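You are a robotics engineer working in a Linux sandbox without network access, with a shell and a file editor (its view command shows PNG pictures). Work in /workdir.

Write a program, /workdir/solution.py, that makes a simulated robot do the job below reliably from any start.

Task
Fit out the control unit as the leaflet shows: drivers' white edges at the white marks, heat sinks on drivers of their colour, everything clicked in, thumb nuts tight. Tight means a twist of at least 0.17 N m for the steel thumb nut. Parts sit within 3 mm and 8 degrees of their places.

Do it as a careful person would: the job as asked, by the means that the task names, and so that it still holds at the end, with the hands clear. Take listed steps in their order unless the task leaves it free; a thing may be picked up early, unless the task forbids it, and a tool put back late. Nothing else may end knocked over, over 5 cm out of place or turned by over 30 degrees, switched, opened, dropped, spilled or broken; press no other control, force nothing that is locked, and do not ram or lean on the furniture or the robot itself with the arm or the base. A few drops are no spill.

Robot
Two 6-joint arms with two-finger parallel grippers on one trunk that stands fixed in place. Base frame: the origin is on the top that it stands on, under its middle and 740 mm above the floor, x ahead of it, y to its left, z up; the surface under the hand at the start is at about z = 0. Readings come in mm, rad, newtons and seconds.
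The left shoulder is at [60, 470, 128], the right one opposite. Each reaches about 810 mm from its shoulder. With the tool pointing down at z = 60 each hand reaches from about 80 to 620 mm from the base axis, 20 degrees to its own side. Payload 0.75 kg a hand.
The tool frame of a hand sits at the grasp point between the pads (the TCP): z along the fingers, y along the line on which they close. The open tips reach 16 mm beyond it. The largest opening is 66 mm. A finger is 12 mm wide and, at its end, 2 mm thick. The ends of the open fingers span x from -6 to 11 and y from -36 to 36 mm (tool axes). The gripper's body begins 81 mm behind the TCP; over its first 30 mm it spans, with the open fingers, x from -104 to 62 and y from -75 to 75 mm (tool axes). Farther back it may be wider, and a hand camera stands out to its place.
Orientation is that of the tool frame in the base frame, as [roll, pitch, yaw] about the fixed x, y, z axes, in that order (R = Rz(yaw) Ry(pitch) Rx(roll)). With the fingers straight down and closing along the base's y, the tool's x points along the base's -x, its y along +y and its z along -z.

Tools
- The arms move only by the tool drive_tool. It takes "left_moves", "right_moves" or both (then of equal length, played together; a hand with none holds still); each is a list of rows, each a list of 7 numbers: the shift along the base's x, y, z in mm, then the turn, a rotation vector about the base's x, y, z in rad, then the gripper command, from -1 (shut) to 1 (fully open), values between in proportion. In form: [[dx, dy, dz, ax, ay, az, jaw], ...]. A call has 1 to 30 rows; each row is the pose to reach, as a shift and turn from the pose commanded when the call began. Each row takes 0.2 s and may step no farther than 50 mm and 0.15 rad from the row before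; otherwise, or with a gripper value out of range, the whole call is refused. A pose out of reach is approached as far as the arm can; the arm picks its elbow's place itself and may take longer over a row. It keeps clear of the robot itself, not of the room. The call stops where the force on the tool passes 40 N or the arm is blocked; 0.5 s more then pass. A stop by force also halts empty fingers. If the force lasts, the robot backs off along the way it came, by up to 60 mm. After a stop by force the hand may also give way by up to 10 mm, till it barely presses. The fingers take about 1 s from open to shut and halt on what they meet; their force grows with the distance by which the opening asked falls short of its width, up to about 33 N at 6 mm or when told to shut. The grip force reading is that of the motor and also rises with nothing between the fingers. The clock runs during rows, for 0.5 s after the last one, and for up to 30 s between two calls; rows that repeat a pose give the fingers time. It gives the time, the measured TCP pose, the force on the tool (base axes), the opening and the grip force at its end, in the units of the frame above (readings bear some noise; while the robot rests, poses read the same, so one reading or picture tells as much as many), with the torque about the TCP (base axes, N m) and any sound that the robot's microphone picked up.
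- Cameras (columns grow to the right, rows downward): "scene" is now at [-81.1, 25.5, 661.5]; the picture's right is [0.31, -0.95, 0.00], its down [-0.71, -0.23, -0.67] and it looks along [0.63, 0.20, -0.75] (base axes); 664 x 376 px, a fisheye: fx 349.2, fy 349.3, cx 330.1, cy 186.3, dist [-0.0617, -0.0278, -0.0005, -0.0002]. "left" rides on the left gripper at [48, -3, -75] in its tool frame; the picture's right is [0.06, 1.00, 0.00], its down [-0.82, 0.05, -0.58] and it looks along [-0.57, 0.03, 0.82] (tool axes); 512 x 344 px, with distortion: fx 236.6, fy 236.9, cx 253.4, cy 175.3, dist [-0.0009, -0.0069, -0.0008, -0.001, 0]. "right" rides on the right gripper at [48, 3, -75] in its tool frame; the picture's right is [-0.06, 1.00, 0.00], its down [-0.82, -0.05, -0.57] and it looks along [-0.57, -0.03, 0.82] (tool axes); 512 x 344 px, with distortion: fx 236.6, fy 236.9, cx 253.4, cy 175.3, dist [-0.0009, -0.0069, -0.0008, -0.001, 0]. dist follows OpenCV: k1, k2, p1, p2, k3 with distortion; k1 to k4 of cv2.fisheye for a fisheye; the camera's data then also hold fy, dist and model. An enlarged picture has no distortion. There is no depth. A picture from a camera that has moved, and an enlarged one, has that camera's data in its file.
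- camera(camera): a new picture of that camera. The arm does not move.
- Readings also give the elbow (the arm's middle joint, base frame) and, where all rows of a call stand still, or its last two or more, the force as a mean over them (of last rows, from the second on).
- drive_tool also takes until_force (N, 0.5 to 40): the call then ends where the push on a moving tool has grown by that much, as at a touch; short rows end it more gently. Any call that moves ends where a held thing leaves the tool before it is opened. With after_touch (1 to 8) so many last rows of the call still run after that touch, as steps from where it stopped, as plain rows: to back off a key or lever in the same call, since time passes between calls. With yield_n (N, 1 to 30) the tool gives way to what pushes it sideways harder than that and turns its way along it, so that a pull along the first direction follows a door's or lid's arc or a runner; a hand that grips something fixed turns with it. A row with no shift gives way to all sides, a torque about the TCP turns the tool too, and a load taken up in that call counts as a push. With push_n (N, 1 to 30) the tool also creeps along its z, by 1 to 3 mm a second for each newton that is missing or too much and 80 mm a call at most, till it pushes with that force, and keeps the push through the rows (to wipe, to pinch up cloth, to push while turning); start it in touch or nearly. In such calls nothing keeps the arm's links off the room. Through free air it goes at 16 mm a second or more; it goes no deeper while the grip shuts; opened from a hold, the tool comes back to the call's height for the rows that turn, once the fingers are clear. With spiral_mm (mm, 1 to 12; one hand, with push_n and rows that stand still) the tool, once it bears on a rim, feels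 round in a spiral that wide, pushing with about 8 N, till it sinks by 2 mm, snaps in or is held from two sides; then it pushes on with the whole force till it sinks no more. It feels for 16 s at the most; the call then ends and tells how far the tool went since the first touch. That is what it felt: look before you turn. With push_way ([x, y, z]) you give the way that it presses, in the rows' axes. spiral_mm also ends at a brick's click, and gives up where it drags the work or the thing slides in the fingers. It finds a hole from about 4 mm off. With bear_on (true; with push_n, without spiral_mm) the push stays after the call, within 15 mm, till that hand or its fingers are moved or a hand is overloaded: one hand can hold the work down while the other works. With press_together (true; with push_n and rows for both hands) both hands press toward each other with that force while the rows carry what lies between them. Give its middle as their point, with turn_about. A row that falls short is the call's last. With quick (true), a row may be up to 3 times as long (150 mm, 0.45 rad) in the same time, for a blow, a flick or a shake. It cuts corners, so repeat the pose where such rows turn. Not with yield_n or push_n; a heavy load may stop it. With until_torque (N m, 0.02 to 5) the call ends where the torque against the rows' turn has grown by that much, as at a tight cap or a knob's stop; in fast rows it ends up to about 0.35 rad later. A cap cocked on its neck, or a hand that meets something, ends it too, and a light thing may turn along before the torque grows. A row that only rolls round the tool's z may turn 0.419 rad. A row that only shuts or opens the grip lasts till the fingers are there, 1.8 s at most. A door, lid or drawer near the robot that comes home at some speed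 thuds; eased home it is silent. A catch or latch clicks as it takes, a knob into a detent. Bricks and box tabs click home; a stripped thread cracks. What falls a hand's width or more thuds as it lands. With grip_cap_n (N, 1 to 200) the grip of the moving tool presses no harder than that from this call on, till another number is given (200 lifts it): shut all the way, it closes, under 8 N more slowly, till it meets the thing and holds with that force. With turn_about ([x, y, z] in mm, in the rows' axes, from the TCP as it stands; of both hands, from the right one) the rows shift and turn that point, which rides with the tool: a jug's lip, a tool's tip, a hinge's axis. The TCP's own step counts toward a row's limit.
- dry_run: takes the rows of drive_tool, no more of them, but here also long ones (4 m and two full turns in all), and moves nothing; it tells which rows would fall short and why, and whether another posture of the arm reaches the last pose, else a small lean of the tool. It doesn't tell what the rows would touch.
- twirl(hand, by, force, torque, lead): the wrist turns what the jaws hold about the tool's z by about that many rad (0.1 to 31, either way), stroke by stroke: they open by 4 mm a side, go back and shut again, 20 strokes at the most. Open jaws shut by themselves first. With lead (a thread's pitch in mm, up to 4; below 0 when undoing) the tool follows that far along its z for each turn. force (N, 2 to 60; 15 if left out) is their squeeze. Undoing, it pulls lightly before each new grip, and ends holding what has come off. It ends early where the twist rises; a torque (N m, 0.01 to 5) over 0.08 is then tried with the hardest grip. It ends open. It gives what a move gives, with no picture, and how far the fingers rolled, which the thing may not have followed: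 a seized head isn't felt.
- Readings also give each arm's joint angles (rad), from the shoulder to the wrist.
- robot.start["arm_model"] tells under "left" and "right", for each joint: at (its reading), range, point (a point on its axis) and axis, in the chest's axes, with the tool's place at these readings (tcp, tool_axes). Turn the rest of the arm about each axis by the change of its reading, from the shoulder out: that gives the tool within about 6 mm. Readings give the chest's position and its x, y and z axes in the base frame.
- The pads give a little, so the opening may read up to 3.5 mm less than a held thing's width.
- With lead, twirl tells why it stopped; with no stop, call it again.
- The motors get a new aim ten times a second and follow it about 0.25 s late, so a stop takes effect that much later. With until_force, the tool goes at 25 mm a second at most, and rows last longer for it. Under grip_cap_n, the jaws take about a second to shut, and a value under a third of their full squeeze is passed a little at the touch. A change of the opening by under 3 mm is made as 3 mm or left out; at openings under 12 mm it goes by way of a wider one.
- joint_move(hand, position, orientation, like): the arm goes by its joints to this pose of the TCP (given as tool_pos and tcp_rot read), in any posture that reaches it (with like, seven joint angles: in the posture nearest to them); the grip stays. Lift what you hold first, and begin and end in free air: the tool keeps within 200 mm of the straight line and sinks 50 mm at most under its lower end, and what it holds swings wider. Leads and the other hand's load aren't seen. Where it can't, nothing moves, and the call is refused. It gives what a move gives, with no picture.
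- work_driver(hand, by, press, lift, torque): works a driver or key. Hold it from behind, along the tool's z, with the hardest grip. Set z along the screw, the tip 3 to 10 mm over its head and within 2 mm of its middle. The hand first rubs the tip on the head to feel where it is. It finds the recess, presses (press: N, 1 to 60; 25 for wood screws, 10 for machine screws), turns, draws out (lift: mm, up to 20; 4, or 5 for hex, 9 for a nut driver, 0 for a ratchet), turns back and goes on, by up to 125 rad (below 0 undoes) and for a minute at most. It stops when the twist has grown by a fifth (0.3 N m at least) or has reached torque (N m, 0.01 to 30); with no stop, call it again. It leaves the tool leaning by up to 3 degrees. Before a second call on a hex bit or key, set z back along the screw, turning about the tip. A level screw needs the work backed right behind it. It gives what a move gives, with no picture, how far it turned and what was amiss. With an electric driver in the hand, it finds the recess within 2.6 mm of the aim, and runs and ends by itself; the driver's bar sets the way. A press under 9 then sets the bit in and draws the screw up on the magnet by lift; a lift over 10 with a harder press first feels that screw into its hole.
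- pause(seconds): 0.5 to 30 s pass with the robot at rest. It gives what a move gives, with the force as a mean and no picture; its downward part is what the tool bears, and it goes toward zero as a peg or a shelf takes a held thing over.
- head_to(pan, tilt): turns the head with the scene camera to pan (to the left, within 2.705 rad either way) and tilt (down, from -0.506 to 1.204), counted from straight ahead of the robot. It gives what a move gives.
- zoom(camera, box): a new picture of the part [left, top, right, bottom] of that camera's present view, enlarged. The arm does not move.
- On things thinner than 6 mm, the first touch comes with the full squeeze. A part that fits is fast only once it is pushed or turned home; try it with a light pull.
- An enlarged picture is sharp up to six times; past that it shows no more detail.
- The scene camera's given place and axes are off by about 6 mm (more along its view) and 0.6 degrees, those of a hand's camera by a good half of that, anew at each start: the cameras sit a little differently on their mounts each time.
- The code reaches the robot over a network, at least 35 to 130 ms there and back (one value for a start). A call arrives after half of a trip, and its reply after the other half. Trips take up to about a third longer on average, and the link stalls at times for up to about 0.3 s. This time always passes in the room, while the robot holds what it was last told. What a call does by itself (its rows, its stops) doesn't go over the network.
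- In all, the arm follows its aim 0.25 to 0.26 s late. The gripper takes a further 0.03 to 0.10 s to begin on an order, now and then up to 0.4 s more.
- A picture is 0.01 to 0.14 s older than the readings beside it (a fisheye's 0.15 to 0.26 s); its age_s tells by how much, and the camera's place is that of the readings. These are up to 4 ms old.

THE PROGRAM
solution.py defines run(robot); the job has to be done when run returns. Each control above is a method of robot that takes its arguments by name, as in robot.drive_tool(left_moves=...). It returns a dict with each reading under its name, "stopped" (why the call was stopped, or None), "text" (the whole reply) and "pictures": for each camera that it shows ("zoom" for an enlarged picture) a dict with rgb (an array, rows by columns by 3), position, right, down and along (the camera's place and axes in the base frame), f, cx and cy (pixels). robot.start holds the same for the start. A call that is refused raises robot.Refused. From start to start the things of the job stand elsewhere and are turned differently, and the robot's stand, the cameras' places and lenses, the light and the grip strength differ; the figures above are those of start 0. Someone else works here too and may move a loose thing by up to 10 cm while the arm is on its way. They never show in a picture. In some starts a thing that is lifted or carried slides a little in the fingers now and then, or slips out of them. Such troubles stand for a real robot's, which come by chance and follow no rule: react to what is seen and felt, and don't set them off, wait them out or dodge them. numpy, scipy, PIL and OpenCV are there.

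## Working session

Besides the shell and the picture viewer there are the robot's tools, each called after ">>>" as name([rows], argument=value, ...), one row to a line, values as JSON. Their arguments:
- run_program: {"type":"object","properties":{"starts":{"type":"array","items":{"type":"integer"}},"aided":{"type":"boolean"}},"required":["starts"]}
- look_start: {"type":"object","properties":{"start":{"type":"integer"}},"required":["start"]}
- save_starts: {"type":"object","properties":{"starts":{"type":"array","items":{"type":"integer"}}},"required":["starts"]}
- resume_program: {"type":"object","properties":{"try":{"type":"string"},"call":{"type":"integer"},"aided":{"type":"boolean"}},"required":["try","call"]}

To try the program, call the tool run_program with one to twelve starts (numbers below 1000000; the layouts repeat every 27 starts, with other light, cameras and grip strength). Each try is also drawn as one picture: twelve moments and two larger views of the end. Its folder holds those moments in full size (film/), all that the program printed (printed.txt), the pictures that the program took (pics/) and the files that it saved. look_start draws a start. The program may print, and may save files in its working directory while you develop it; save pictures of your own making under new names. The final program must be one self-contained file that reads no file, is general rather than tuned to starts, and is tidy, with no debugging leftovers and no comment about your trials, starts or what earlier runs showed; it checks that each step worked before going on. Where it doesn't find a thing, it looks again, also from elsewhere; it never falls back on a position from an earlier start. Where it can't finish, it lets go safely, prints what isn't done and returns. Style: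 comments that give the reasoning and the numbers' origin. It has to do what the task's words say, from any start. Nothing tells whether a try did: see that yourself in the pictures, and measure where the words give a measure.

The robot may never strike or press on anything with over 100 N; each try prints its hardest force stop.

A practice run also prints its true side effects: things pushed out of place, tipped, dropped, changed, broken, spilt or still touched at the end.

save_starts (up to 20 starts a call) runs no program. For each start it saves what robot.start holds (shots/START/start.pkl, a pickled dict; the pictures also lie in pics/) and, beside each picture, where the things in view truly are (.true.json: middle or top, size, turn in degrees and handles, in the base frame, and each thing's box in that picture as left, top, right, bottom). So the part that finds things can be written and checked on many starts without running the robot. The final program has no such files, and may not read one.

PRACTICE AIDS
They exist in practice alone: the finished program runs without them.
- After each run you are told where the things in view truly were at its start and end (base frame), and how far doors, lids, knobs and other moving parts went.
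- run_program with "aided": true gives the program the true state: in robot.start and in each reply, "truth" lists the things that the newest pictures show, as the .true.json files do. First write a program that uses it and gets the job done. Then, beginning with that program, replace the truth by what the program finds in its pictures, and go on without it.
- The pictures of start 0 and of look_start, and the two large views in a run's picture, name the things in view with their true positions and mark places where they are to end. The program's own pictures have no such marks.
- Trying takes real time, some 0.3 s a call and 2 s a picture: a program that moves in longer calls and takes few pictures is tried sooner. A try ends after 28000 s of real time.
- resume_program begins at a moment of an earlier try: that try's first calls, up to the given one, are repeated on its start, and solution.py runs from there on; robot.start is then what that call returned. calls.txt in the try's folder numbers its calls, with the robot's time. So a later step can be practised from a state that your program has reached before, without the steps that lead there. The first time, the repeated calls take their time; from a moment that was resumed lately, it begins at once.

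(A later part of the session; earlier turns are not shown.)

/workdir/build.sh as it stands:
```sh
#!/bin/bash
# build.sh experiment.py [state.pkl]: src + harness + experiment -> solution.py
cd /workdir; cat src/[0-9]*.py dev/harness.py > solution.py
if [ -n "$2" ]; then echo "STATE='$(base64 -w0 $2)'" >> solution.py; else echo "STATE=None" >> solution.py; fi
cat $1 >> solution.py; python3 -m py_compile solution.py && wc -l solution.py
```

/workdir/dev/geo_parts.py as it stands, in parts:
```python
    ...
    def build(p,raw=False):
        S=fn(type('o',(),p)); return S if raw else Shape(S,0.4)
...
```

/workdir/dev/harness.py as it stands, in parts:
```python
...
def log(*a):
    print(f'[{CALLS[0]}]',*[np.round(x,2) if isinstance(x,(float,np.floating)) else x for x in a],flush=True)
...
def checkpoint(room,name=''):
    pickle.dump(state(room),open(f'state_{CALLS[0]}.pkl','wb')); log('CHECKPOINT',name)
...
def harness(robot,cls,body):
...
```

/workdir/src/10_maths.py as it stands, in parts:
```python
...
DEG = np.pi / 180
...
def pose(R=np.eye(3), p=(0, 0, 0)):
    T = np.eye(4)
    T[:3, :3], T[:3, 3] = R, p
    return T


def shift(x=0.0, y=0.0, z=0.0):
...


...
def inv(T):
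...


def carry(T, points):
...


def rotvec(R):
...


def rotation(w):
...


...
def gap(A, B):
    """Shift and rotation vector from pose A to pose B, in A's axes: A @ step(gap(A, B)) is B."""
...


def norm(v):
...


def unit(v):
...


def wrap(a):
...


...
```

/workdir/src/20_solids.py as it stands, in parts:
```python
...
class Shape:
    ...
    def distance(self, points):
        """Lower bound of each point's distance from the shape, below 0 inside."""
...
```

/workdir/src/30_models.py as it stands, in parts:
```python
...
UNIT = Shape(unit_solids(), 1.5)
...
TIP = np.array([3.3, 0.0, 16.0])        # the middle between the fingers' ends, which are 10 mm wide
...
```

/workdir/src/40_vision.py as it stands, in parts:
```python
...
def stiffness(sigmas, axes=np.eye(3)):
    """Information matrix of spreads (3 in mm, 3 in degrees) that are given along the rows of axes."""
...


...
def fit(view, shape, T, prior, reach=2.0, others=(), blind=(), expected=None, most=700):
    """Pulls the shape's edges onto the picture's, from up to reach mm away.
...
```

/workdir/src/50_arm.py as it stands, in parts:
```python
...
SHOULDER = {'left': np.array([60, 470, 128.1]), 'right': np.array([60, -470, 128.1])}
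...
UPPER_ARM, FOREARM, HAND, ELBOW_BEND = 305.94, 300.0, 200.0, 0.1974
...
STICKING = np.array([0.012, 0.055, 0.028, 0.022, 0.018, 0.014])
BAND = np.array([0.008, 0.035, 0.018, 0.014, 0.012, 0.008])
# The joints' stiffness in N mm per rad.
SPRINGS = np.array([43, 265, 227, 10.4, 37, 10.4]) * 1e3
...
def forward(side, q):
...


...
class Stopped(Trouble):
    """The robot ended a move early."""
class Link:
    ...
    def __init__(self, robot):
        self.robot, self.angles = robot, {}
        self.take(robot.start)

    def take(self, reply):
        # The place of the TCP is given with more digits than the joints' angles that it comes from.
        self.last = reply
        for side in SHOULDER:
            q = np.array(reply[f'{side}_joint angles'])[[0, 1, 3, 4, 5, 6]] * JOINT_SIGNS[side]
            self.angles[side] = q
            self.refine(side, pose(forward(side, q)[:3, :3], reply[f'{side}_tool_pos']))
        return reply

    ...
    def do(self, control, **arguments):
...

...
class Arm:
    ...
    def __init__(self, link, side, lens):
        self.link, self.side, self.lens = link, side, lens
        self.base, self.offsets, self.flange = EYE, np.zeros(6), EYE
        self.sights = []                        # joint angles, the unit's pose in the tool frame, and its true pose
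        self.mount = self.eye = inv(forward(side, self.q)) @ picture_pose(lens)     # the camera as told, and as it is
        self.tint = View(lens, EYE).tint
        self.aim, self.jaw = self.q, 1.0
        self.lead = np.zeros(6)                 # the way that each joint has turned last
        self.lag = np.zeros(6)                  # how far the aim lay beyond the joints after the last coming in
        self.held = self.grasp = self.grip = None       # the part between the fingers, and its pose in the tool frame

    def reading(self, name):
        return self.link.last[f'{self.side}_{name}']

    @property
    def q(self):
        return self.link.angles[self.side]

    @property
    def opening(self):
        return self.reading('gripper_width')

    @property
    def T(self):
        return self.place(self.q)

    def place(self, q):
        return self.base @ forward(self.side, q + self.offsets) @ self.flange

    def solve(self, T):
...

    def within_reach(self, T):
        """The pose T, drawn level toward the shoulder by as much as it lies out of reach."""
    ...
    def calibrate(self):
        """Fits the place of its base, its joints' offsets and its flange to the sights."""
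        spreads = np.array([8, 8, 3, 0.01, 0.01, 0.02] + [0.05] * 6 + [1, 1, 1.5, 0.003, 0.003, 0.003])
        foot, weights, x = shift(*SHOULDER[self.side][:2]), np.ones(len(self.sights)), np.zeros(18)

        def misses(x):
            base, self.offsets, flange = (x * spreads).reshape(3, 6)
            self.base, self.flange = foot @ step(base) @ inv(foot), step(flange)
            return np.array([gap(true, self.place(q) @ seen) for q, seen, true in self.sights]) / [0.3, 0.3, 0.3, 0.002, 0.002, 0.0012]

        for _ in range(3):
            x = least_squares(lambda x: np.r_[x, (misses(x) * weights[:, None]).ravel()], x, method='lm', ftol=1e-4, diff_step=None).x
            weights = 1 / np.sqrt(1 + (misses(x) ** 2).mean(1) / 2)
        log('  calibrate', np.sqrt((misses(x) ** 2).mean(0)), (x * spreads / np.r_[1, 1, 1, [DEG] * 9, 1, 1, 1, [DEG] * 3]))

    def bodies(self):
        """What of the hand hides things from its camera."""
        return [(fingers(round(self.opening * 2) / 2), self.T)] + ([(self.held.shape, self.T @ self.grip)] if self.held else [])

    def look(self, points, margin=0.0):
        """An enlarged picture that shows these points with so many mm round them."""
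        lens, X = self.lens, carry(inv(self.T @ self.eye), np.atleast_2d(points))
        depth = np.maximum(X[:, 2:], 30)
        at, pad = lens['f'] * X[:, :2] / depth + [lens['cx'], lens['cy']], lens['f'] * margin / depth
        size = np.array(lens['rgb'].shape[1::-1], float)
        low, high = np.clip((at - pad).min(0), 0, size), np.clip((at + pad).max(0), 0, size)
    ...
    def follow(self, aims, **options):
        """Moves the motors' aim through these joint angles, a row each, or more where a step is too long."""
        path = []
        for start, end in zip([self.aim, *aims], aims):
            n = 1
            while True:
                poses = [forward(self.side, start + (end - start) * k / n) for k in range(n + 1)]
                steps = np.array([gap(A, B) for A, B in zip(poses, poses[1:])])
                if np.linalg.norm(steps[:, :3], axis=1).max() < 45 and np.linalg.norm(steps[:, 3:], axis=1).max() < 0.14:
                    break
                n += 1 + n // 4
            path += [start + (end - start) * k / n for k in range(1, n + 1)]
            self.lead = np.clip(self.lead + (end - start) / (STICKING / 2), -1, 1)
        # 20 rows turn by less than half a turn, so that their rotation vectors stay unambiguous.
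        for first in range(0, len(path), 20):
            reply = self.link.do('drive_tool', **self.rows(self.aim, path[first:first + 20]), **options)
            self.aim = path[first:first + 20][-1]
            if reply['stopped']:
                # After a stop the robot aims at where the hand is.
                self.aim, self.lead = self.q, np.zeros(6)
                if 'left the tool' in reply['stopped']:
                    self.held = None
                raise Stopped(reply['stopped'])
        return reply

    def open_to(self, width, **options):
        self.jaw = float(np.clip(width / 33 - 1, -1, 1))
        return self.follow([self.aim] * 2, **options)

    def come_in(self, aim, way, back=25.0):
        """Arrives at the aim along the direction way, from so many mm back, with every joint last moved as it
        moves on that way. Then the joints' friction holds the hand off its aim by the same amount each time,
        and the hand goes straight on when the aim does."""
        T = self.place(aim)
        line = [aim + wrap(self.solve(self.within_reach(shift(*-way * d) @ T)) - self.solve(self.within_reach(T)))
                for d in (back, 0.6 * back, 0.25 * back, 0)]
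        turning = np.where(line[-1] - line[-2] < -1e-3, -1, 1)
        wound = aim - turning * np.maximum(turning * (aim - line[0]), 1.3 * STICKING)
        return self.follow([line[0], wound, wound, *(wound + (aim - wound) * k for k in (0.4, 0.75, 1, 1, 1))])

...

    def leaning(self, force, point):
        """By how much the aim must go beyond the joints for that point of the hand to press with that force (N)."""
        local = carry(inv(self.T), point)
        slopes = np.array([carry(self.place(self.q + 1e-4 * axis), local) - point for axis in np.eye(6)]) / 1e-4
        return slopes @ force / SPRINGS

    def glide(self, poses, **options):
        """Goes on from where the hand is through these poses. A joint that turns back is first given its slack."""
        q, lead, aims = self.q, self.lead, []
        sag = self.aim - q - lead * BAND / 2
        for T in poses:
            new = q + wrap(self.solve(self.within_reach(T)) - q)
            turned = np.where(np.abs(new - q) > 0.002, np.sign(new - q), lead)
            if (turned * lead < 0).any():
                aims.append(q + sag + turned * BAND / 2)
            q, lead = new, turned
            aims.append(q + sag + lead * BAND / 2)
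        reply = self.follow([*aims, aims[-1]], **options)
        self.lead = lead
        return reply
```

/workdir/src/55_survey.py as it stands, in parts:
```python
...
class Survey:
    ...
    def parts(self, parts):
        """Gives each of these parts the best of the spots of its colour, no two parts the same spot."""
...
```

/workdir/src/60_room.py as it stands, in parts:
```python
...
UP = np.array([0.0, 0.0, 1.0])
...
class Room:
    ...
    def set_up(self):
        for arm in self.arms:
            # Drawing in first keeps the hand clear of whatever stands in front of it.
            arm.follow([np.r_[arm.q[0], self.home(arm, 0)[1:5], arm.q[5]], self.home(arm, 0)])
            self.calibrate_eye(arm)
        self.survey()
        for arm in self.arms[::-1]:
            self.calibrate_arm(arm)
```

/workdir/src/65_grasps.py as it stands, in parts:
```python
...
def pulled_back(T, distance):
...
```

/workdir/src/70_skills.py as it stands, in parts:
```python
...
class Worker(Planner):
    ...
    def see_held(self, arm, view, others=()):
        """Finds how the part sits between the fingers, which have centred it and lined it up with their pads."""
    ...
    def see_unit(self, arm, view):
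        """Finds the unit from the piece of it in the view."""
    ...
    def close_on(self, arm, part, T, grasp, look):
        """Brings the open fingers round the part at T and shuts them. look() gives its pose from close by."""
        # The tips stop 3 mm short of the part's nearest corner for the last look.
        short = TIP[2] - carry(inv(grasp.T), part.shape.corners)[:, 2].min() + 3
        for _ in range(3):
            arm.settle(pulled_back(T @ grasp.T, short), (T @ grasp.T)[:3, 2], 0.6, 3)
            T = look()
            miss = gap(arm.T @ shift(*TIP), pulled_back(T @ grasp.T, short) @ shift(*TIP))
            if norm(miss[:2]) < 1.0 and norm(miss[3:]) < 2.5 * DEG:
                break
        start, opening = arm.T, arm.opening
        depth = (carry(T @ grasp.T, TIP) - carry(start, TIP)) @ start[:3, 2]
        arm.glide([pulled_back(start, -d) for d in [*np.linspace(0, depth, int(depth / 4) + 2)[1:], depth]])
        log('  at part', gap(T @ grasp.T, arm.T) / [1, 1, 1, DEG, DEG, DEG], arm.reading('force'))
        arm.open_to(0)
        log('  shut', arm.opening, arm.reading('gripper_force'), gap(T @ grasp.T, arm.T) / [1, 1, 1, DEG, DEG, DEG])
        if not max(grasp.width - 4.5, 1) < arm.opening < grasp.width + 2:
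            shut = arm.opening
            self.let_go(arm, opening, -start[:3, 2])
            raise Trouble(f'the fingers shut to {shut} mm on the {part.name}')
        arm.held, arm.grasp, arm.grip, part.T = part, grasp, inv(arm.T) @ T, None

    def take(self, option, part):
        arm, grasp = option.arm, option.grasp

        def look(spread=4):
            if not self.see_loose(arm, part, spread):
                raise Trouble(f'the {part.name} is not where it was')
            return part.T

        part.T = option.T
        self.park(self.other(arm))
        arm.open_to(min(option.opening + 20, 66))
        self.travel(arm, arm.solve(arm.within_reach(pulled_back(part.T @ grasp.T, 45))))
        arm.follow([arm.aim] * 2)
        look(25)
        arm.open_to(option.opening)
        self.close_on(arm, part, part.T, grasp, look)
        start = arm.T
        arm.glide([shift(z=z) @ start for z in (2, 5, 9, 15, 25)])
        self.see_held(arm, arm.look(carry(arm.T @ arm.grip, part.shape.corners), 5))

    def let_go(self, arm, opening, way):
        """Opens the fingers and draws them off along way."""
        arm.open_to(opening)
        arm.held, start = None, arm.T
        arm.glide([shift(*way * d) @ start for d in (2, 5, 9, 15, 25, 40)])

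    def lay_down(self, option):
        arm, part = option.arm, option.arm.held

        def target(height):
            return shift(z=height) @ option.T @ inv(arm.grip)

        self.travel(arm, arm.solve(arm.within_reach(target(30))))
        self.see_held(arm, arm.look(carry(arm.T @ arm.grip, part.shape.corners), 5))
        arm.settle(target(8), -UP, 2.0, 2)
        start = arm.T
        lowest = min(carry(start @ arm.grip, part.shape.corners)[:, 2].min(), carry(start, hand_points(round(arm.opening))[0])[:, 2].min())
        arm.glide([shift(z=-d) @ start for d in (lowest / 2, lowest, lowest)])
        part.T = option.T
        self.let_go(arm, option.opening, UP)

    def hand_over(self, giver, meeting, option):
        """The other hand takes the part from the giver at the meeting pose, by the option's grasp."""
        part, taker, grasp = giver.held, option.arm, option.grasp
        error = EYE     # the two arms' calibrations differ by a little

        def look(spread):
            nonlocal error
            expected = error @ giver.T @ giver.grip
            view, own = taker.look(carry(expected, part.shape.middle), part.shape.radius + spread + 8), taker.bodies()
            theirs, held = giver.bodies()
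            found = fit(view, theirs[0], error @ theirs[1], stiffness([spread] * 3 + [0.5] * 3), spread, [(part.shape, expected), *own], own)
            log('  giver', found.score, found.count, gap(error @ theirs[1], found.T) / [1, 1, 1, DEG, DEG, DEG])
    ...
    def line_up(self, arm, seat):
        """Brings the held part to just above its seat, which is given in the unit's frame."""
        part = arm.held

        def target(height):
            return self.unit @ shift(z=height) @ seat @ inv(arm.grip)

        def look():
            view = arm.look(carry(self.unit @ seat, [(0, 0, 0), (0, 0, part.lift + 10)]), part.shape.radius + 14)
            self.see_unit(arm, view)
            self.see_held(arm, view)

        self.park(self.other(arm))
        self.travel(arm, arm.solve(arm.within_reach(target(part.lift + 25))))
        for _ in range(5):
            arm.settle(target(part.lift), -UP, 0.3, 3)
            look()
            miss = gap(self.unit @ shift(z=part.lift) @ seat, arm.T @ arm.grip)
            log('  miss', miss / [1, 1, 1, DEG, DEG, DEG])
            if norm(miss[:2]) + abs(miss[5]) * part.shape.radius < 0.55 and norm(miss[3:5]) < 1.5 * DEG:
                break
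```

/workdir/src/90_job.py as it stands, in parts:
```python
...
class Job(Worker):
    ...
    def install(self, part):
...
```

>>> resume_program(try="013_start0", call=73)

```text
start 0: the program ran to its end; ended at 217 s after 60 calls; force stops 0; side effects: none; picture: runs/016_start0/film.png
truly, at the start (base frame, mm): control unit middle [387.0, 133.0, 47.0], turned -180.0 degrees; fan bridge middle [524.0, 370.0, 7.0], turned 135.0 degrees; red motor driver middle [123.0, 327.0, 7.0], turned -14.0 degrees; green motor driver middle [332.0, 444.0, 7.0], turned -4.0 degrees; blue motor driver middle [253.0, 218.0, 7.0], turned -4.0 degrees; purple motor driver middle [197.0, 268.0, 12.0], turned -91.0 degrees; green heat sink middle [329.0, 250.0, 7.0], turned -21.0 degrees; blue heat sink middle [406.0, 548.0, 7.0], turned 127.0 degrees; purple heat sink middle [400.0, 316.0, 7.0], turned 18.0 degrees; red blade fuse middle [366.0, 3.0, 3.0], turned 27.0 degrees; blue blade fuse middle [228.0, 109.0, 3.0], turned -115.0 degrees; yellow blade fuse middle [193.0, -185.0, 3.0], turned 131.0 degrees; relay middle [432.0, -81.0, 7.0], turned 127.0 degrees; green terminal block middle [301.0, 10.0, 6.0], turned -36.0 degrees; orange terminal block middle [204.0, 37.0, 6.0], turned -145.0 degrees; steel thumb nut middle [484.0, -8.0, 7.0], turned 156.0 degrees
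truly, at the end (base frame, mm): control unit middle [387.0, 133.0, 47.0], turned -180.0 degrees; fan bridge middle [524.0, 370.0, 7.0], turned 135.0 degrees; red motor driver middle [123.0, 327.0, 7.0], turned -14.0 degrees; green motor driver middle [332.0, 444.0, 7.0], turned -4.0 degrees; blue motor driver middle [253.0, 218.0, 7.0], turned -4.0 degrees; purple motor driver middle [197.0, 268.0, 12.0], turned -91.0 degrees; red heat sink middle [286.0, 350.0, 7.0], turned -97.0 degrees; green heat sink middle [329.0, 250.0, 7.0], turned -21.0 degrees; purple heat sink middle [400.0, 316.0, 7.0], turned 18.0 degrees; yellow blade fuse middle [193.0, -185.0, 3.0], turned 131.0 degrees; relay middle [432.0, -81.0, 7.0], turned 127.0 degrees; green terminal block middle [301.0, 10.0, 6.0], turned -36.0 degrees; orange terminal block middle [204.0, 37.0, 6.0], turned -145.0 degrees; steel thumb nut middle [484.0, -8.0, 7.0], turned 156.0 degrees; steel thumb nut middle [414.0, -222.0, 7.0], turned -9.0 degrees; square fan middle [254.0, -354.0, 8.0], turned -35.0 degrees
8.79 -60.46 -32.71  56.27] tip [  4.12  13.82 -38.59]
[116] back3 lag [-10.6   -7.2   -7.81  19.49  -8.27 -15.  ] dq [ 51.6   48.2   48.81 -60.49 -32.73  56.  ] tip [  4.01  13.72 -38.59]
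[117] back3 lag [ -8.56 -10.12 -10.89  18.49  -5.27 -12.96] dq [ 46.56  48.12  48.89 -56.49 -32.73  50.96] tip [  2.82  12.57 -38.59]
[118] back3 lag [ -8.8  -13.05 -10.86  18.58  -4.36 -12.23] dq [ 43.8   48.05  45.86 -53.58 -30.64  47.23] tip [  2.54  11.8  -37.69]
[119] back3 lag [ -7.59 -14.65 -13.99  17.49  -3.64 -10.03] dq [ 39.59  46.65  45.99 -49.49 -28.36  42.03] tip [  1.33  11.26 -37.01]
[120] back3 lag [ -8.23 -18.17  -9.82  17.53  -5.29  -9.66] dq [ 37.23  47.17  38.82 -46.53 -23.71  38.66] tip [  1.57  10.29 -35.2 ]
[121] back3 lag [ -9.41 -21.95 -11.11  18.51  -3.22 -12.84] dq [ 35.41  47.95  37.11 -44.51 -22.78  38.84] tip [  1.38   9.82 -35.1 ]
[122] back3 lag [ -8.39 -23.43 -13.8   18.62  -3.05  -9.84] dq [ 31.39  46.43  36.8  -41.62 -19.95  32.84] tip [  0.06   9.17 -34.21]
[123] back3 lag [-11.17 -28.11  -8.68  21.42  -9.49 -14.59] dq [ 31.17  48.11  28.68 -41.42 -10.51  34.59] tip [  0.03   9.12 -32.62]
[124] back3 lag [ -6.75 -30.19  -8.96  13.47  -6.13  -8.2 ] dq [ 23.75  47.19  25.96 -30.47 -10.87  25.2 ] tip [ -0.36   7.62 -31.43]
[125] back3 lag [ -9.35 -34.69  -0.73  16.52 -14.86  -8.82] dq [ 23.35  48.69  14.73 -30.52   0.86  22.82] tip [ -0.29   7.27 -28.84]
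[126] back3 lag [ -6.93 -34.71  -7.32  14.56  -7.26  -6.36] dq [ 17.93  45.71  18.32 -25.56  -3.74  17.36] tip [ -1.32   5.98 -28.42]
[127] back3 lag [ -9.16 -36.82  -8.51  17.43  -6.94 -10.56] dq [ 17.16  44.82  16.51 -25.43  -1.06  18.56] tip [ -1.62   5.79 -27.42]
[128] back3 lag [ -7.47 -41.31  -2.69  17.61 -13.3   -6.95] dq [ 12.47  46.31   7.69 -22.61   8.3   11.95] tip [ -2.75   4.46 -25.52]
[129] back3 lag [ -9.35 -39.6   -4.74  18.51  -9.94 -10.79] dq [ 11.35  41.6    6.74 -20.51   7.94  12.79] tip [ -2.44   4.04 -22.9 ]
[130] back3 lag [-10.51 -43.36  -1.72  21.5  -12.2  -11.99] dq [  9.51  42.36   0.72 -20.5   13.2   10.99] tip [ -2.85   3.16 -21.49]
[131] back3 lag [-10.21 -41.68  -1.48  20.53 -12.13 -10.68] dq [  6.21  37.68  -2.52 -16.53  16.13   6.68] tip [ -3.16   2.37 -18.17]
[132] back3 lag [ -8.32 -40.31  -4.83  18.42  -9.12 -11.7 ] dq [  1.32  33.31  -2.17 -11.42  16.12   4.7 ] tip [ -4.07   1.4  -16.06]
[133] back3 lag [-10.14 -38.77  -6.37  19.53  -7.16 -11.56] dq [ 0.14 28.77 -3.63 -9.53 17.16  1.56] tip [ -3.99   1.09 -13.34]
[133] END real 42.99 cpu 1.51 sim 217.0
```

```bash
cd /workdir && cut -c1-200 runs/016_start0/printed.txt | head -46
```

```text
[73]   travel left 1 20 30
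[75] fast lag [-0.8   6.4  -2.52  8.48 -4.16  0.82] dq [ 0.8  -6.4   2.52 -8.48  4.16 -0.82] tip [-2.01  0.04  2.48]
[76] fast lag [-0.92  6.98 -4.21  8.47 -4.04  0.7 ] dq [ 0.92 -6.98  4.21 -8.47  4.04 -0.7 ] tip [-2.22  0.35  2.28]
[77] fast lag [-1.23  6.62 -2.84  8.46 -2.05  0.39] dq [ 1.23 -6.62  2.84 -8.46  2.05 -0.39] tip [-1.57 -0.08  2.5 ]
[78] fast lag [-3.24  6.04 -1.28 11.45 -8.03 -6.68] dq [  3.24  -6.04   1.28 -11.45   8.03   6.68] tip [-1.95  0.85  2.67]
[79] fast lag [-1.14  4.93  2.65 11.46 -9.85 -4.63] dq [  1.14  -4.93  -2.65 -11.46   9.85   4.63] tip [-2.35 -0.26  3.29]
[80] slow lag [-1.49  5.64  0.49  9.45 -5.39 -2.97] dq [ 1.49 -5.64 -0.49 -9.45  5.39  2.97] tip [-1.59 -0.18  3.  ]
[81] slow lag [-0.95  2.58  3.97  9.47 -7.82 -1.44] dq [ 0.95 -2.58 -3.97 -9.47  7.82  1.44] tip [-1.62 -0.56  2.49]
[82] slow lag [-1.75  6.78 -2.11  9.43 -3.92 -2.19] dq [ 1.75 -6.78  2.11 -9.43  3.92  2.19] tip [-1.69  0.12  2.79]
[83] slow lag [-2.    2.52 -0.27 11.42 -4.49 -2.45] dq [  2.    -2.52   0.27 -11.42   4.49   2.45] tip [-1.75 -0.28  1.19]
[84] slow lag [ -3.6   -1.41   1.12  13.43 -10.97 -10.04] dq [  3.6    1.41  -1.12 -13.43  10.97  10.04] tip [-2.27  0.79 -0.37]
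[85] crawl lag [-3.33  5.06 -3.63 13.45 -5.7  -6.81] dq [  3.33  -5.06   3.63 -13.45   5.7    6.81] tip [-2.28  0.62  1.48]
[86] crawl lag [-1.54  4.31 -1.04 11.44 -7.52 -5.02] dq [  1.54  -4.31   1.04 -11.44   7.52   5.02] tip [-2.47  0.15  1.87]
[87] crawl lag [-1.98  6.94 -0.33 11.42 -5.85 -3.47] dq [  1.98  -6.94   0.33 -11.42   5.85   3.47] tip [-1.91 -0.1   3.4 ]
[88] crawl lag [-1.79  8.85 -3.49 13.43 -2.61 -2.19] dq [  1.79  -8.85   3.49 -13.43   2.61   2.19] tip [-2.31 -0.45  3.43]
[89] crawl lag [-1.89  1.74  1.66 11.53 -7.7  -6.37] dq [  1.89  -1.74  -1.66 -11.53   7.7    6.37] tip [-1.97 -0.16  1.38]
[90] pause lag [-1.89  1.67  1.1  11.52 -7.08 -6.36] dq [  1.89  -1.67  -1.1  -11.52   7.08   6.36] tip [-1.97 -0.16  1.18]
[91] pause lag [-2.02  0.23  2.83 11.52 -9.35 -6.56] dq [  2.02  -0.23  -2.83 -11.52   9.35   6.56] tip [-1.99 -0.04  0.96]
[92] pause lag [-2.14  1.62 -0.54 11.51 -7.37 -6.62] dq [  2.14  -1.62   0.54 -11.51   7.37   6.62] tip [-2.19  0.26  0.66]
[93] pause lag [-2.28  1.3  -0.33 11.5  -7.26 -6.76] dq [  2.28  -1.3    0.33 -11.5    7.26   6.76] tip [-2.09  0.26  0.56]
[94] step1.5 lag [-1.7   3.03  0.14 11.95 -7.93 -6.15] dq [  3.2   -1.53   1.36 -13.45   6.43   7.65] tip [-2.11  0.33  0.37]
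[95] step1.5 lag [-0.23  4.3   0.77 10.45 -6.33 -6.64] dq [  3.23  -1.3    2.23 -13.45   3.33   9.64] tip [-1.78  0.01 -0.02]
[96] step1.5 lag [-1.76  5.41 -2.15 12.01 -6.05 -6.19] dq [  6.26  -0.91   6.65 -16.51   1.55  10.69] tip [-1.64  1.09 -1.54]
[97] step1.5 lag [-0.41  7.41 -4.11 10.49 -2.59 -4.79] dq [  6.41  -1.41  10.11 -16.49  -3.41  10.79] tip [-1.41  0.96 -2.32]
[98] step1.5 lag [-2.33  6.65 -2.52 12.97 -5.91 -6.76] dq [  9.83   0.85  10.02 -20.47  -1.59  14.26] tip [-1.09  1.85 -3.44]
[99] step1.5 lag [-1.24 10.27 -8.25 11.45 -0.29 -5.63] dq [ 10.24  -1.27  17.25 -20.45  -8.71  14.63] tip [-1.06  2.12 -4.53]
[100] step1.5 lag [-2.14  3.73 -3.1  12.05 -7.42 -6.63] dq [ 12.64   6.77  13.6  -22.55  -3.08  17.13] tip [-0.9   2.99 -7.49]
[101] step1.5 lag [-1.91  4.83 -1.93 10.53 -8.2  -7.39] dq [ 13.91   7.17  13.93 -22.53  -3.8   19.39] tip [-0.39  3.39 -7.79]
[102] step1.5 lag [-3.01  3.65 -1.98 11.99 -8.46 -7.46] dq [ 16.51   9.85  15.48 -25.49  -5.04  20.96] tip [-0.05  3.98 -9.61]
[103] step1.5 lag [ -1.79   3.32   1.23  10.48 -11.83  -6.26] dq [ 16.79  11.68  13.77 -25.48  -3.17  21.26] tip [  0.03   4.1  -10.02]
[104] step1.5 lag [-4.04  2.56 -1.78 12.99 -7.56 -8.46] dq [ 20.54  13.94  18.28 -29.49  -8.94  24.96] tip [  0.8    4.74 -12.51]
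[105] step1.5 lag [-2.81  4.55 -1.79 11.47 -8.04 -7.22] dq [ 20.81  13.45  19.79 -29.47  -9.96  25.22] tip [  0.8    4.94 -12.72]
[106] step4 lag [ -2.79   4.27   4.67   8.55 -14.23  -5.25] dq [ 24.79  17.73  17.33 -30.55  -7.77  27.25] tip [  2.06   6.17 -14.15]
[107] step4 lag [-1.43  6.43 -2.24  6.5  -5.46 -5.86] dq [ 27.43  19.57  28.24 -32.5  -20.54  31.86] tip [  2.66   6.81 -18.35]
[108] step4 lag [-4.79  3.15 -0.89 14.47 -7.54 -9.23] dq [ 34.79  26.85  30.89 -44.47 -22.46  39.23] tip [  3.07   7.92 -22.75]
[109] step4 lag [-2.95  4.94  2.55 10.54 -8.77 -7.39] dq [ 36.95  29.06  31.45 -44.54 -25.23  41.39] tip [  4.09   8.41 -24.06]
[110] step4 lag [-2.28  8.28 -2.42 10.6  -3.12 -2.73] dq [ 40.28  29.72  40.42 -48.6  -34.88  40.73] tip [  4.46   9.13 -27.05]
[111] step4 lag [-3.09  4.48 -1.69 14.63 -5.04 -5.51] dq [ 45.09  37.52  43.69 -56.63 -36.96  47.51] tip [  4.39  10.09 -31.87]
[112] step4 lag [-2.46  5.85 -0.68 10.5  -5.46 -6.84] dq [ 48.46  40.15  46.68 -56.5  -40.54  52.84] tip [  5.5  11.4 -34.1]
[113] step4 lag [-4.98  3.31  1.16 15.55 -9.74 -9.34] dq [ 54.98  46.69  48.84 -65.55 -40.26  59.34] tip [  5.72  12.96 -37.92]
[114] back3 lag [-7.2   1.04 -6.64 13.64 -5.65 -9.68] dq [ 54.2   45.96  53.64 -60.64 -41.35  56.68] tip [  5.42  14.15 -38.97]
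[115] back3 lag [ -7.88  -4.21  -4.79  16.46 -11.29 -12.27] dq [ 51.88  48.21  48.79 -60.46 -32.71  56.27] tip [  4.12  13.82 -38.59]
[116] back3 lag [-10.6   -7.2   -7.81  19.49  -8.27 -15.  ] dq [ 51.6   48.2   48.81 -60.49 -32.73  56.  ] tip [  4.01  13.72 -38.59]
[117] back3 lag [ -8.56 -10.12 -10.89  18.49  -5.27 -12.96] dq [ 46.56  48.12  48.89 -56.49 -32.73  50.96] tip [  2.82  12.57 -38.59]
[118] back3 lag [ -8.8  -13.05 -10.86  18.58  -4.36 -12.23] dq [ 43.8   48.05  45.86 -53.58 -30.64  47.23] tip [  2.54  11.8  -37.69]
[119] back3 lag [ -7.59 -14.65 -13.99  17.49  -3.64 -10.03] dq [ 39.59  46.65  45.99 -49.49 -28.36  42.03] tip [  1.33  11.26 -37.01]
```

```bash
cd /workdir && cat > dev/x_spi.py <<'E'
SC=[1,1,1,DEG,DEG,DEG]
def body(room):
    arm=room.arms[0]; part=arm.held; seat=part.seat
    def show(s): log(s,gap(room.unit@seat,arm.T@arm.grip)/SC,arm.reading('force'),arm.opening,'lag',(arm.aim-arm.q)*1000,room.link.last['t'])
    show('start')
    start=arm.T
    arm.glide([shift(z=-3)@start]); show('down')
    r=room.link.do('drive_tool',left_moves=[[0,0,0,0,0,0,-1]]*2,push_n=22,spiral_mm=3,push_way=[0,0,-1]); print(r['text']); print({k:v for k,v in r.items() if k not in('text',) and not k.startswith('right')})
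    show('spiral')
    room.link.do('pause',seconds=.5); show('pause')
    view=arm.look(carry(room.unit@seat,(0,0,5)),30); room.see_unit(arm,view); room.see_held(arm,view); show('seen')
    arm.open_to(28); show('open'); arm.held=None; part.fitted=True
    start=arm.T
    for z in (3,8,16,30):
        arm.glide([shift(z=z)@start]); show(f'up {z}')
    view=arm.look(carry(room.unit@seat,(0,0,5)),30); room.see_unit(arm,view)
    r=fit(view,part.shape,room.unit@seat,stiffness([2,2,3,5,5,5]),2,[(UNIT,room.unit)]+arm.bodies(),arm.bodies()); log('result',r.score,gap(room.unit@seat,r.T)/SC)
def run(robot): harness(robot,Job,body)
E
./build.sh dev/x_spi.py runs/015_start0/state_130.pkl
```

```text
1697 solution.py
```

>>> resume_program(try="015_start0", call=130)

```text
start 0: the program ran to its end; ended at 246 s after 10 calls; force stops 0; side effects: none; picture: runs/017_start0/film.png
truly, at the start (base frame, mm): control unit middle [387.0, 133.0, 47.0], turned -180.0 degrees; fan bridge middle [524.0, 370.0, 7.0], turned 135.0 degrees; red motor driver middle [123.0, 327.0, 7.0], turned -14.0 degrees; green motor driver middle [332.0, 444.0, 7.0], turned -4.0 degrees; blue motor driver middle [253.0, 218.0, 7.0], turned -4.0 degrees; purple motor driver middle [197.0, 268.0, 12.0], turned -91.0 degrees; green heat sink middle [329.0, 250.0, 7.0], turned -21.0 degrees; blue heat sink middle [406.0, 548.0, 7.0], turned 127.0 degrees; purple heat sink middle [400.0, 316.0, 7.0], turned 18.0 degrees; red blade fuse middle [366.0, 3.0, 3.0], turned 27.0 degrees; blue blade fuse middle [228.0, 109.0, 3.0], turned -115.0 degrees; yellow blade fuse middle [193.0, -185.0, 3.0], turned 131.0 degrees; relay middle [432.0, -81.0, 7.0], turned 127.0 degrees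; green terminal block middle [301.0, 10.0, 6.0], turned -36.0 degrees; orange terminal block middle [204.0, 37.0, 6.0], turned -145.0 degrees; steel thumb nut middle [484.0, -8.0, 7.0], turned 156.0 degrees
truly, at the end (base frame, mm): control unit middle [387.0, 133.0, 47.0], turned -180.0 degrees; fan bridge middle [524.0, 370.0, 7.0], turned 135.0 degrees; red motor driver middle [123.0, 327.0, 7.0], turned -14.0 degrees; green motor driver middle [406.0, 110.0, 53.0], turned -180.0 degrees; blue motor driver middle [253.0, 218.0, 7.0], turned -4.0 degrees; purple motor driver middle [197.0, 268.0, 12.0], turned -91.0 degrees; red heat sink middle [286.0, 350.0, 7.0], turned -97.0 degrees; green heat sink middle [329.0, 250.0, 7.0], turned -21.0 degrees; purple heat sink middle [400.0, 316.0, 7.0], turned 18.0 degrees; relay middle [432.0, -81.0, 7.0], turned 127.0 degrees; green terminal block middle [301.0, 10.0, 6.0], turned -36.0 degrees; orange terminal block middle [204.0, 37.0, 6.0], turned -145.0 degrees; steel thumb nut middle [484.0, -8.0, 7.0], turned 156.0 degrees; steel thumb nut middle [414.0, -222.0, 7.0], turned -9.0 degrees; square fan middle [254.0, -354.0, 8.0], turned -35.0 degrees; control unit leaflet middle [661.0, 29.0, 133.0], turned -87.0 degrees
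 [0.1, 0.0, 128.1]
chest axes: [[1.0, 0.0, 0.0001], [0.0, 1.0, 0.0], [-0.0001, 0.0, 1.0]]
head pan, tilt: [0.002, 1.002]
stopped in row 2 (left hand): it sank and bears again, or is held from two sides; the commanded pose is now the measured one
{'stopped': 'stopped in row 2 (left hand): it sank and bears again, or is held from two sides; the commanded pose is now the measured one', 't': 238.2, 'left_tool_pos': [409.9, 111.4, 66.0], 'left_tcp_rot': [3.138, -0.11, 1.485], 'left_force': [-1.3, 0.5, 3.7], 'left_mean force': [-0.23, -0.23, 11.11], 'left_ft_torque': [-0.08, -0.06, -0.01], 'left_gripper_width': 16.8, 'left_gripper_force': 32.9, 'left_joint angles': [0.831, 0.625, 0.0, 1.187, -0.084, 1.401, -0.81], 'left_elbow': [211.1, 305.1, 336.2], "left joints allow a turn about the tool's z of": [2.094, -3.84], 'the left tool went since the first touch': [0.2, 2.4, -5.5], 'chest position': [0.1, 0.0, 128.1], 'chest axes': [[1.0, 0.0, 0.0001], [0.0, 1.0, 0.0], [-0.0001, 0.0, 1.0]], 'head pan, tilt': [0.002, 1.002], 'stopped in row 2 (left hand)': 'it sank and bears again, or is held from two sides; the commanded pose is now the measured one', 'pictures': {}}
[132] spiral [ 0.09 -0.41  0.76  0.13  0.63  0.15] [-1.3, 0.5, 3.7] 16.8 lag [ -4.24  14.2  -35.18  13.53  27.54 -10.77] 238.2
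[133] pause [ 0.12 -0.44  0.85  0.05  0.55  0.15] [0.3, 0.7, 1.0] 16.8 lag [ -4.23  12.75 -32.38  13.55  24.19 -10.87] 239.3
[134]   unit 0.77 293 [ 0.12  0.19 -0.3  -0.02  0.06 -0.  ] z -0.4
[134]   held green driver 0.56 422 [-0.7  -0.04  0.77 -0.13  2.77 -0.19] opening 16.8
[134] seen [-0.29 -0.17  2.11  2.98  0.38  0.09] [0.3, 0.7, 1.0] 16.8 lag [ -4.64  13.17 -31.56  14.99  25.05  -8.94] 239.3
[135] open [-0.07 -0.56  1.69  2.83  0.35 -0.06] [0.8, -0.8, 0.3] 28.0 lag [ -4.23  12.75 -32.38  13.55  24.19 -10.87] 240.9
[136] up 3 [-1.16  0.58 11.92  3.04  0.56  0.02] [-1.1, -0.3, -4.1] 28.0 lag [ -4.02 -18.1  -32.88  13.48  19.51 -10.21] 242.1
[137] up 8 [-0.62 -0.16  8.83  3.14  0.78 -0.06] [8.9, -9.2, 0.4] 28.0 lag [ -3.43 -13.87 -25.09  11.29  22.41  -8.43] 243.3
[138] up 16 [ 3.05  0.76 18.14  3.22 -0.36 -0.44] [-0.3, -0.1, -4.4] 28.0 lag [ -2.76 -11.75 -44.94  10.91  31.02  -9.43] 244.6
[139] up 30 [-1.67 -1.48 32.12  2.4   0.41  0.3 ] [-0.2, -0.2, -4.2] 28.0 lag [ -3.77 -17.96 -33.06  19.26  20.13 -11.85] 245.8
[140]   unit 0.72 379 [ 0.11  0.11 -0.12  0.08 -0.05 -0.05] z -0.53
[140] result 0.55 [-0.15 -0.06  2.15  2.39 -0.66 -0.12]
[140] END real 11.61 cpu 1.26 sim 245.8
```

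```bash
cd /workdir && cut -c1-900 runs/017_start0/printed.txt | head -60
```

```text
[130] start [ 0.66  1.54  9.87 -0.02  0.36 -0.19] [0.8, -1.6, 3.4] 16.8 lag [ -1.35  11.34  -9.42  15.46  -0.36 -15.54] 230.2
[131] down [ 0.19  1.86  6.77 -0.1   0.28 -0.15] [0.8, -1.0, 2.5] 16.8 lag [ -1.67   7.39  -2.87  15.61  -5.   -15.41] 231.7
[132] STOPPED drive_tool stopped in row 2 (left hand): it sank and bears again, or is held from two sides; the commanded pose is now the measured one
t: 238.2
left_tool_pos: [409.9, 111.4, 66.0]
left_tcp_rot: [3.138, -0.11, 1.485]
left_force: [-1.3, 0.5, 3.7]
left_mean force: [-0.23, -0.23, 11.11]
left_ft_torque: [-0.08, -0.06, -0.01]
left_gripper_width: 16.8
left_gripper_force: 32.9
left_joint angles: [0.831, 0.625, 0.0, 1.187, -0.084, 1.401, -0.81]
left_elbow: [211.1, 305.1, 336.2]
right_tool_pos: [286.2, -476.3, 258.9]
right_tcp_rot: [-3.114, -0.038, 3.138]
right_force: [0.7, 0.0, 0.1]
right_mean force: [0.56, -0.07, 0.19]
right_ft_torque: [0.01, -0.01, -0.01]
right_gripper_width: 66.0
right_gripper_force: 0.1
right_joint angles: [-0.003, -0.408, 0.0, 1.874, -0.028, 1.714, -0.003]
right_elbow: [-4.9, -470.0, 427.0]
left joints allow a turn about the tool's z of: [2.094, -3.84]
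the left tool went since the first touch: [0.2, 2.4, -5.5]
chest position: [0.1, 0.0, 128.1]
chest axes: [[1.0, 0.0, 0.0001], [0.0, 1.0, 0.0], [-0.0001, 0.0, 1.0]]
head pan, tilt: [0.002, 1.002]
stopped in row 2 (left hand): it sank and bears again, or is held from two sides; the commanded pose is now the measured one
{'stopped': 'stopped in row 2 (left hand): it sank and bears again, or is held from two sides; the commanded pose is now the measured one', 't': 238.2, 'left_tool_pos': [409.9, 111.4, 66.0], 'left_tcp_rot': [3.138, -0.11, 1.485], 'left_force': [-1.3, 0.5, 3.7], 'left_mean force': [-0.23, -0.23, 11.11], 'left_ft_torque': [-0.08, -0.06, -0.01], 'left_gripper_width': 16.8, 'left_gripper_force': 32.9, 'left_joint angles': [0.831, 0.625, 0.0, 1.187, -0.084, 1.401, -0.81], 'left_elbow': [211.1, 305.1, 336.2], "left joints allow a turn about the tool's z of": [2.094, -3.84], 'the left tool went since the first touch': [0.2, 2.4, -5.5], 'chest position': [0.1, 0.0, 128.1], 'chest axes': [[1.0, 0.0, 0.0001], [0.0, 1.0, 0.0], [-0.0001, 0.0, 1.0]], 'head pan, tilt': [0.002, 1.002], 'stopped in row 2 (left hand)': 'it sank and bears again, or is held from two sides; the commanded pose is now the mea
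[132] spiral [ 0.09 -0.41  0.76  0.13  0.63  0.15] [-1.3, 0.5, 3.7] 16.8 lag [ -4.24  14.2  -35.18  13.53  27.54 -10.77] 238.2
[133] pause [ 0.12 -0.44  0.85  0.05  0.55  0.15] [0.3, 0.7, 1.0] 16.8 lag [ -4.23  12.75 -32.38  13.55  24.19 -10.87] 239.3
[134]   unit 0.77 293 [ 0.12  0.19 -0.3  -0.02  0.06 -0.  ] z -0.4
[134]   held green driver 0.56 422 [-0.7  -0.04  0.77 -0.13  2.77 -0.19] opening 16.8
[134] seen [-0.29 -0.17  2.11  2.98  0.38  0.09] [0.3, 0.7, 1.0] 16.8 lag [ -4.64  13.17 -31.56  14.99  25.05  -8.94] 239.3
[135] open [-0.07 -0.56  1.69  2.83  0.35 -0.06] [0.8, -0.8, 0.3] 28.0 lag [ -4.23  12.75 -32.38  13.55  24.19 -10.87] 240.9
[136] up 3 [-1.16  0.58 11.92  3.04  0.56  0.02] [-1.1, -0.3, -4.1] 28.0 lag [ -4.02 -18.1  -32.88  13.48  19.51 -10.21] 242.1
[137] up 8 [-0.62 -0.16  8.83  3.14  0.78 -0.06] [8.9, -9.2, 0.4] 28.0 lag [ -3.43 -13.87 -25.09  11.29  22.41  -8.43] 243.3
[138] up 16 [ 3.05  0.76 18.14  3.22 -0.36 -0.44] [-0.3, -0.1, -4.4] 28.0 lag [ -2.76 -11.75 -44.94  10.91  31.02  -9.43] 244.6
[139] up 30 [-1.67 -1.48 32.12  2.4   0.41  0.3 ] [-0.2, -0.2, -4.2] 28.0 lag [ -3.77 -17.96 -33.06  19.26  20.13 -11.85] 245.8
[140]   unit 0.72 379 [ 0.11  0.11 -0.12  0.08 -0.05 -0.05] z -0.53
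[140] result 0.55 [-0.15 -0.06  2.15  2.39 -0.66 -0.12]
[140] END real 11.61 cpu 1.26 sim 245.8
```

```bash
cd /workdir && python3 - <<'E'
import re
p='src/50_arm.py'; s=open(p).read()
s=s.replace("""BAND = np.array([0.008, 0.035, 0.018, 0.014, 0.012, 0.008])
""","""# What it takes at the least, with the wrist 400 mm out; the shoulder's grows with that distance.
BAND = np.array([0.006, 0.034, 0.012, 0.006, 0.006, 0.004])
""")
s=s.replace("""        self.lag = np.zeros(6)                  # how far the aim lay beyond the joints after the last coming in
""","""        self.sag = np.zeros(6)                  # how far the aim lies beyond the joints in free air, friction apart
""")
s=s.replace("""    def place(self, q):""","""    @property
    def band(self):
        wrist = carry(forward(self.side, self.q), (0, 0, -HAND)) - SHOULDER[self.side]
        return BAND * [1, max(norm(wrist[:2]) / 400, 0.6), 1, 1, 1, 1]

    def place(self, q):""")
old=s[s.index("            if reply['stopped']:\n                # After"):s.index("    def open_to")]
s=s.replace(old,"""            if reply['stopped']:
                # After a stop the robot aims at where the hand is.
                self.aim, self.lead = self.q, np.clip(-self.sag / (self.band / 2), -1, 1)
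                if 'left the tool' in reply['stopped']:
                    self.held = None
                raise Stopped(reply['stopped'])
        return reply

    def resume(self):
        \"\"\"Rows count from the robot's own aim. This makes that aim known: it becomes where the hand is.\"\"\"
        self.aim, self.lead = self.q, np.zeros(6)
        T = forward(self.side, self.aim)
        self.link.do('joint_move', hand=self.side, position=T[:3, 3].tolist(), orientation=Rotation.from_matrix(T[:3, :3]).as_euler('xyz').tolist(),
                     like=self.reading('joint angles'))

    def relax(self):
        \"\"\"Ends any push or pull, and stays where it is.\"\"\"
        self.follow([self.q + self.sag] * 2)
        self.lead = np.zeros(6)

""")
old=s[s.index("    def come_in"):s.index("    def leaning")]
s=s.replace(old,'''    def come_in(self, target, way, back=25.0):
        """Arrives at the target along the direction way, from so many mm back, with every joint last moved as it
        moves on that way. Then the joints' friction holds the hand off its aim by the same amount each time,
        and the hand goes straight on when the aim does."""
        goal = self.solve(target)
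        start, before = (goal + wrap(self.solve(self.within_reach(shift(*-way * d) @ target)) - goal) for d in (back, 6))
        turning = np.where(goal - before < -1e-3, -1, 1)
        aim = goal + self.sag + turning * self.band / 2
        wound = aim - turning * np.maximum(turning * (goal - start), 1.3 * STICKING)
        self.follow([aim + start - goal, wound, wound, *(wound + (aim - wound) * k for k in (0.4, 0.7, 0.9, 1, 1, 1))])
        self.sag = self.aim - self.q - turning * self.band / 2

    def settle(self, target, way):
        """Comes in until the wrist can do the rest."""
        for _ in range(3):
            self.come_in(target, way)
            miss = carry(self.T, TIP) - carry(target, TIP)
            log('    settle', miss, rotvec(self.T @ inv(target)) / DEG, self.sag * 1000)
            if norm(miss) < 2.0 and norm(gap(self.T, target)[3:]) < 0.8 * DEG:
                break

    def off_line(self, target, way, point):
        """How far a point of the tool lies to the side of its place at the target, and the turn about way that is missing."""
        miss = carry(target, point) - carry(self.T, point)
        return miss - way * (miss @ way), rotvec(target @ inv(self.T)) @ way

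    def steer(self, target, way, point, advance=0.0):
        """Goes on along way, and swings that point of the tool onto the target's line about the wrist,
        whose joints stick least: a millimetre leans the hand by just a quarter of a degree."""
        miss, turn = self.off_line(target, way, point)
        wrist = carry(self.T, (0, 0, -HAND))
        lever = carry(self.T, point) - wrist
        miss = miss - turn * np.cross(way, lever)
        swing = pose(rotation(turn * way + np.cross(way, miss) / (lever @ way)))
        self.glide([shift(*wrist + way * d) @ swing @ shift(*-wrist) @ self.T for d in np.linspace(0, advance, int(advance / 4) + 2)[1:]])

''')
s=s.replace("""        q, lead, aims = self.q, self.lead, []
        sag = self.aim - q - lead * BAND / 2""","""        q, lead, half, aims = self.q, self.lead, self.band / 2, []
        sag = self.aim - q - lead * half""")
s=s.replace("np.abs(new - q) > 0.002","np.abs(new - q) > 0.0012").replace("aims.append(q + sag + turned * BAND / 2)","aims.append(q + sag + turned * half)").replace("aims.append(q + sag + lead * BAND / 2)","aims.append(q + sag + lead * half)")
s=s.replace("""        self.robot, self.angles = robot, {}
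""","""        self.robot, self.angles, self.sounds = robot, {}, []
""")
s=s.replace("""        self.last = reply
""","""        self.last = reply
        self.sounds += [reply['heard']] if reply.get('heard') else []
""")
open(p,'w').write(s)

p='src/60_room.py'; s=open(p).read()
s=s.replace("""            # Drawing in first keeps""","""            arm.resume()
            # Drawing in first keeps""")
open(p,'w').write(s)

p='src/70_skills.py'; s=open(p).read()
old=s[s.index("        for _ in range(3):\n            arm.settle(pulled_back"):s.index("        log('  at part'")]
s=s.replace(old,"""        for _ in range(3):
            way = (T @ grasp.T)[:3, 2]
            arm.settle(pulled_back(T @ grasp.T, short), way)
            T = look()
            miss = gap(arm.T @ shift(*TIP), pulled_back(T @ grasp.T, short) @ shift(*TIP))
            if norm(miss[:2]) < 3.0 and norm(miss[3:5]) < 2.5 * DEG and abs(miss[5]) < 6 * DEG:
                break
        target, opening = T @ grasp.T, arm.opening
        for _ in range(3):
            miss, turn = arm.off_line(target, way, TIP)
            if norm(miss) > 0.7 or abs(turn) > 1 * DEG:
                arm.steer(target, way, TIP)
        for spare in (3.0, 0.3):
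            arm.steer(target, way, TIP, max((carry(target, TIP) - carry(arm.T, TIP)) @ way - spare, 0))
""")
s=s.replace("self.let_go(arm, opening, -start[:3, 2])","self.let_go(arm, opening, -way)")
s=s.replace("arm.settle(target(8), -UP, 2.0, 2)","arm.settle(target(8), -UP)")
old=s[s.index("        for _ in range(5):\n            arm.settle(target(part.lift)"):]
s=s.replace(old,'''        arm.follow([arm.aim] * 2)
        look()
        for attempt in range(8):
            miss = gap(self.unit @ shift(z=part.lift) @ seat, arm.T @ arm.grip)
            log('  miss', miss / [1, 1, 1, DEG, DEG, DEG])
            if norm(miss[:2]) + abs(miss[5]) * part.shape.radius < 0.45 and attempt:
                break
            if norm(miss[:3]) > 3.0 or norm(miss[3:5]) > 1.5 * DEG:
                arm.settle(target(part.lift), -UP)
            for _ in range(2):
                miss, turn = arm.off_line(target(0), -UP, arm.grip[:3, 3])
                if norm(miss) + abs(turn) * part.shape.radius > 0.3:
                    arm.steer(target(0), -UP, arm.grip[:3, 3])
            look()

    def press(self, arm, point):
        """Presses down at that point, harder step by step, until something snaps. Tells whether it did."""
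        base, heard = arm.q + arm.sag + arm.lead * arm.band / 2, len(self.link.sounds)
        for force in (6, 12, 17, 22, 26, 30):
            try:
                arm.follow([base + arm.leaning(-UP * force, point)] * 3)
            except Stopped:
                break
            log('    press', force, arm.reading('force'), carry(arm.T, TIP))
            if len(self.link.sounds) > heard or norm(arm.reading('force')) > 34:
                break
        arm.relax()
        return len(self.link.sounds) > heard

    def push_home(self, option, seat):
        arm, part = option.arm, option.arm.held
        heard, target, origin = len(self.link.sounds), self.unit @ seat @ inv(arm.grip), arm.grip[:3, 3]

        def height():
            log('  height', gap(self.unit @ seat, arm.T @ arm.grip) / [1, 1, 1, DEG, DEG, DEG], arm.reading('force'))
            return gap(self.unit @ seat, arm.T @ arm.grip)[2]

        rim = part.lift - 3
        for level in (rim + 0.8, rim - 1.5, rim - 3.5):
            arm.steer(target, -UP, origin, float(np.clip(height() - level, 0, 4)))
        if rim and height() > rim - 1.5:
            try:
                arm.follow([arm.aim] * 2, push_n=12, spiral_mm=3, push_way=[0, 0, -1])
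            except Stopped:
                pass
        if height() > 2.5:
            arm.glide([shift(z=-d) @ arm.T for d in (2, height() - 1)])
        if len(self.link.sounds) == heard:
            self.press(arm, carry(arm.T, origin))
        else:
            arm.relax()
        height()
        log('  sounds', self.link.sounds[heard:])
        self.let_go(arm, option.opening, UP)
        part.fitted = True
        view = arm.look(carry(self.unit @ seat, (0, 0, 5)), part.shape.radius + 14)
        self.see_unit(arm, view)
        others = [(shape, T) for shape, T in self.bodies() if shape is not part.shape]
        found = fit(view, part.shape, self.unit @ seat, stiffness([2, 2, 3, 5, 5, 5]), 2, others + arm.bodies(), arm.bodies())
        log('RESULT', part.name, found.score, gap(self.unit @ seat, found.T) / [1, 1, 1, DEG, DEG, DEG])
''')
open(p,'w').write(s)
E
cat > dev/x_seq.py <<'E'
def body(room):
    for k in ORDER:
        if not room.parts[k].fitted:
            room.install(room.parts[k]); room.link.do('pause',seconds=.5); checkpoint(room,room.parts[k].name)
def run(robot): harness(robot,Job,body)
E
cat > seq.sh <<'E'
#!/bin/bash
# seq.sh "order" [state]
cd /workdir; (echo "ORDER=$1"; cat dev/x_seq.py) > /tmp/x_seq.py; ./build.sh /tmp/x_seq.py $2
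E
chmod +x seq.sh; ./seq.sh "[0,1,4,8]"
```

```text
1777 solution.py
```

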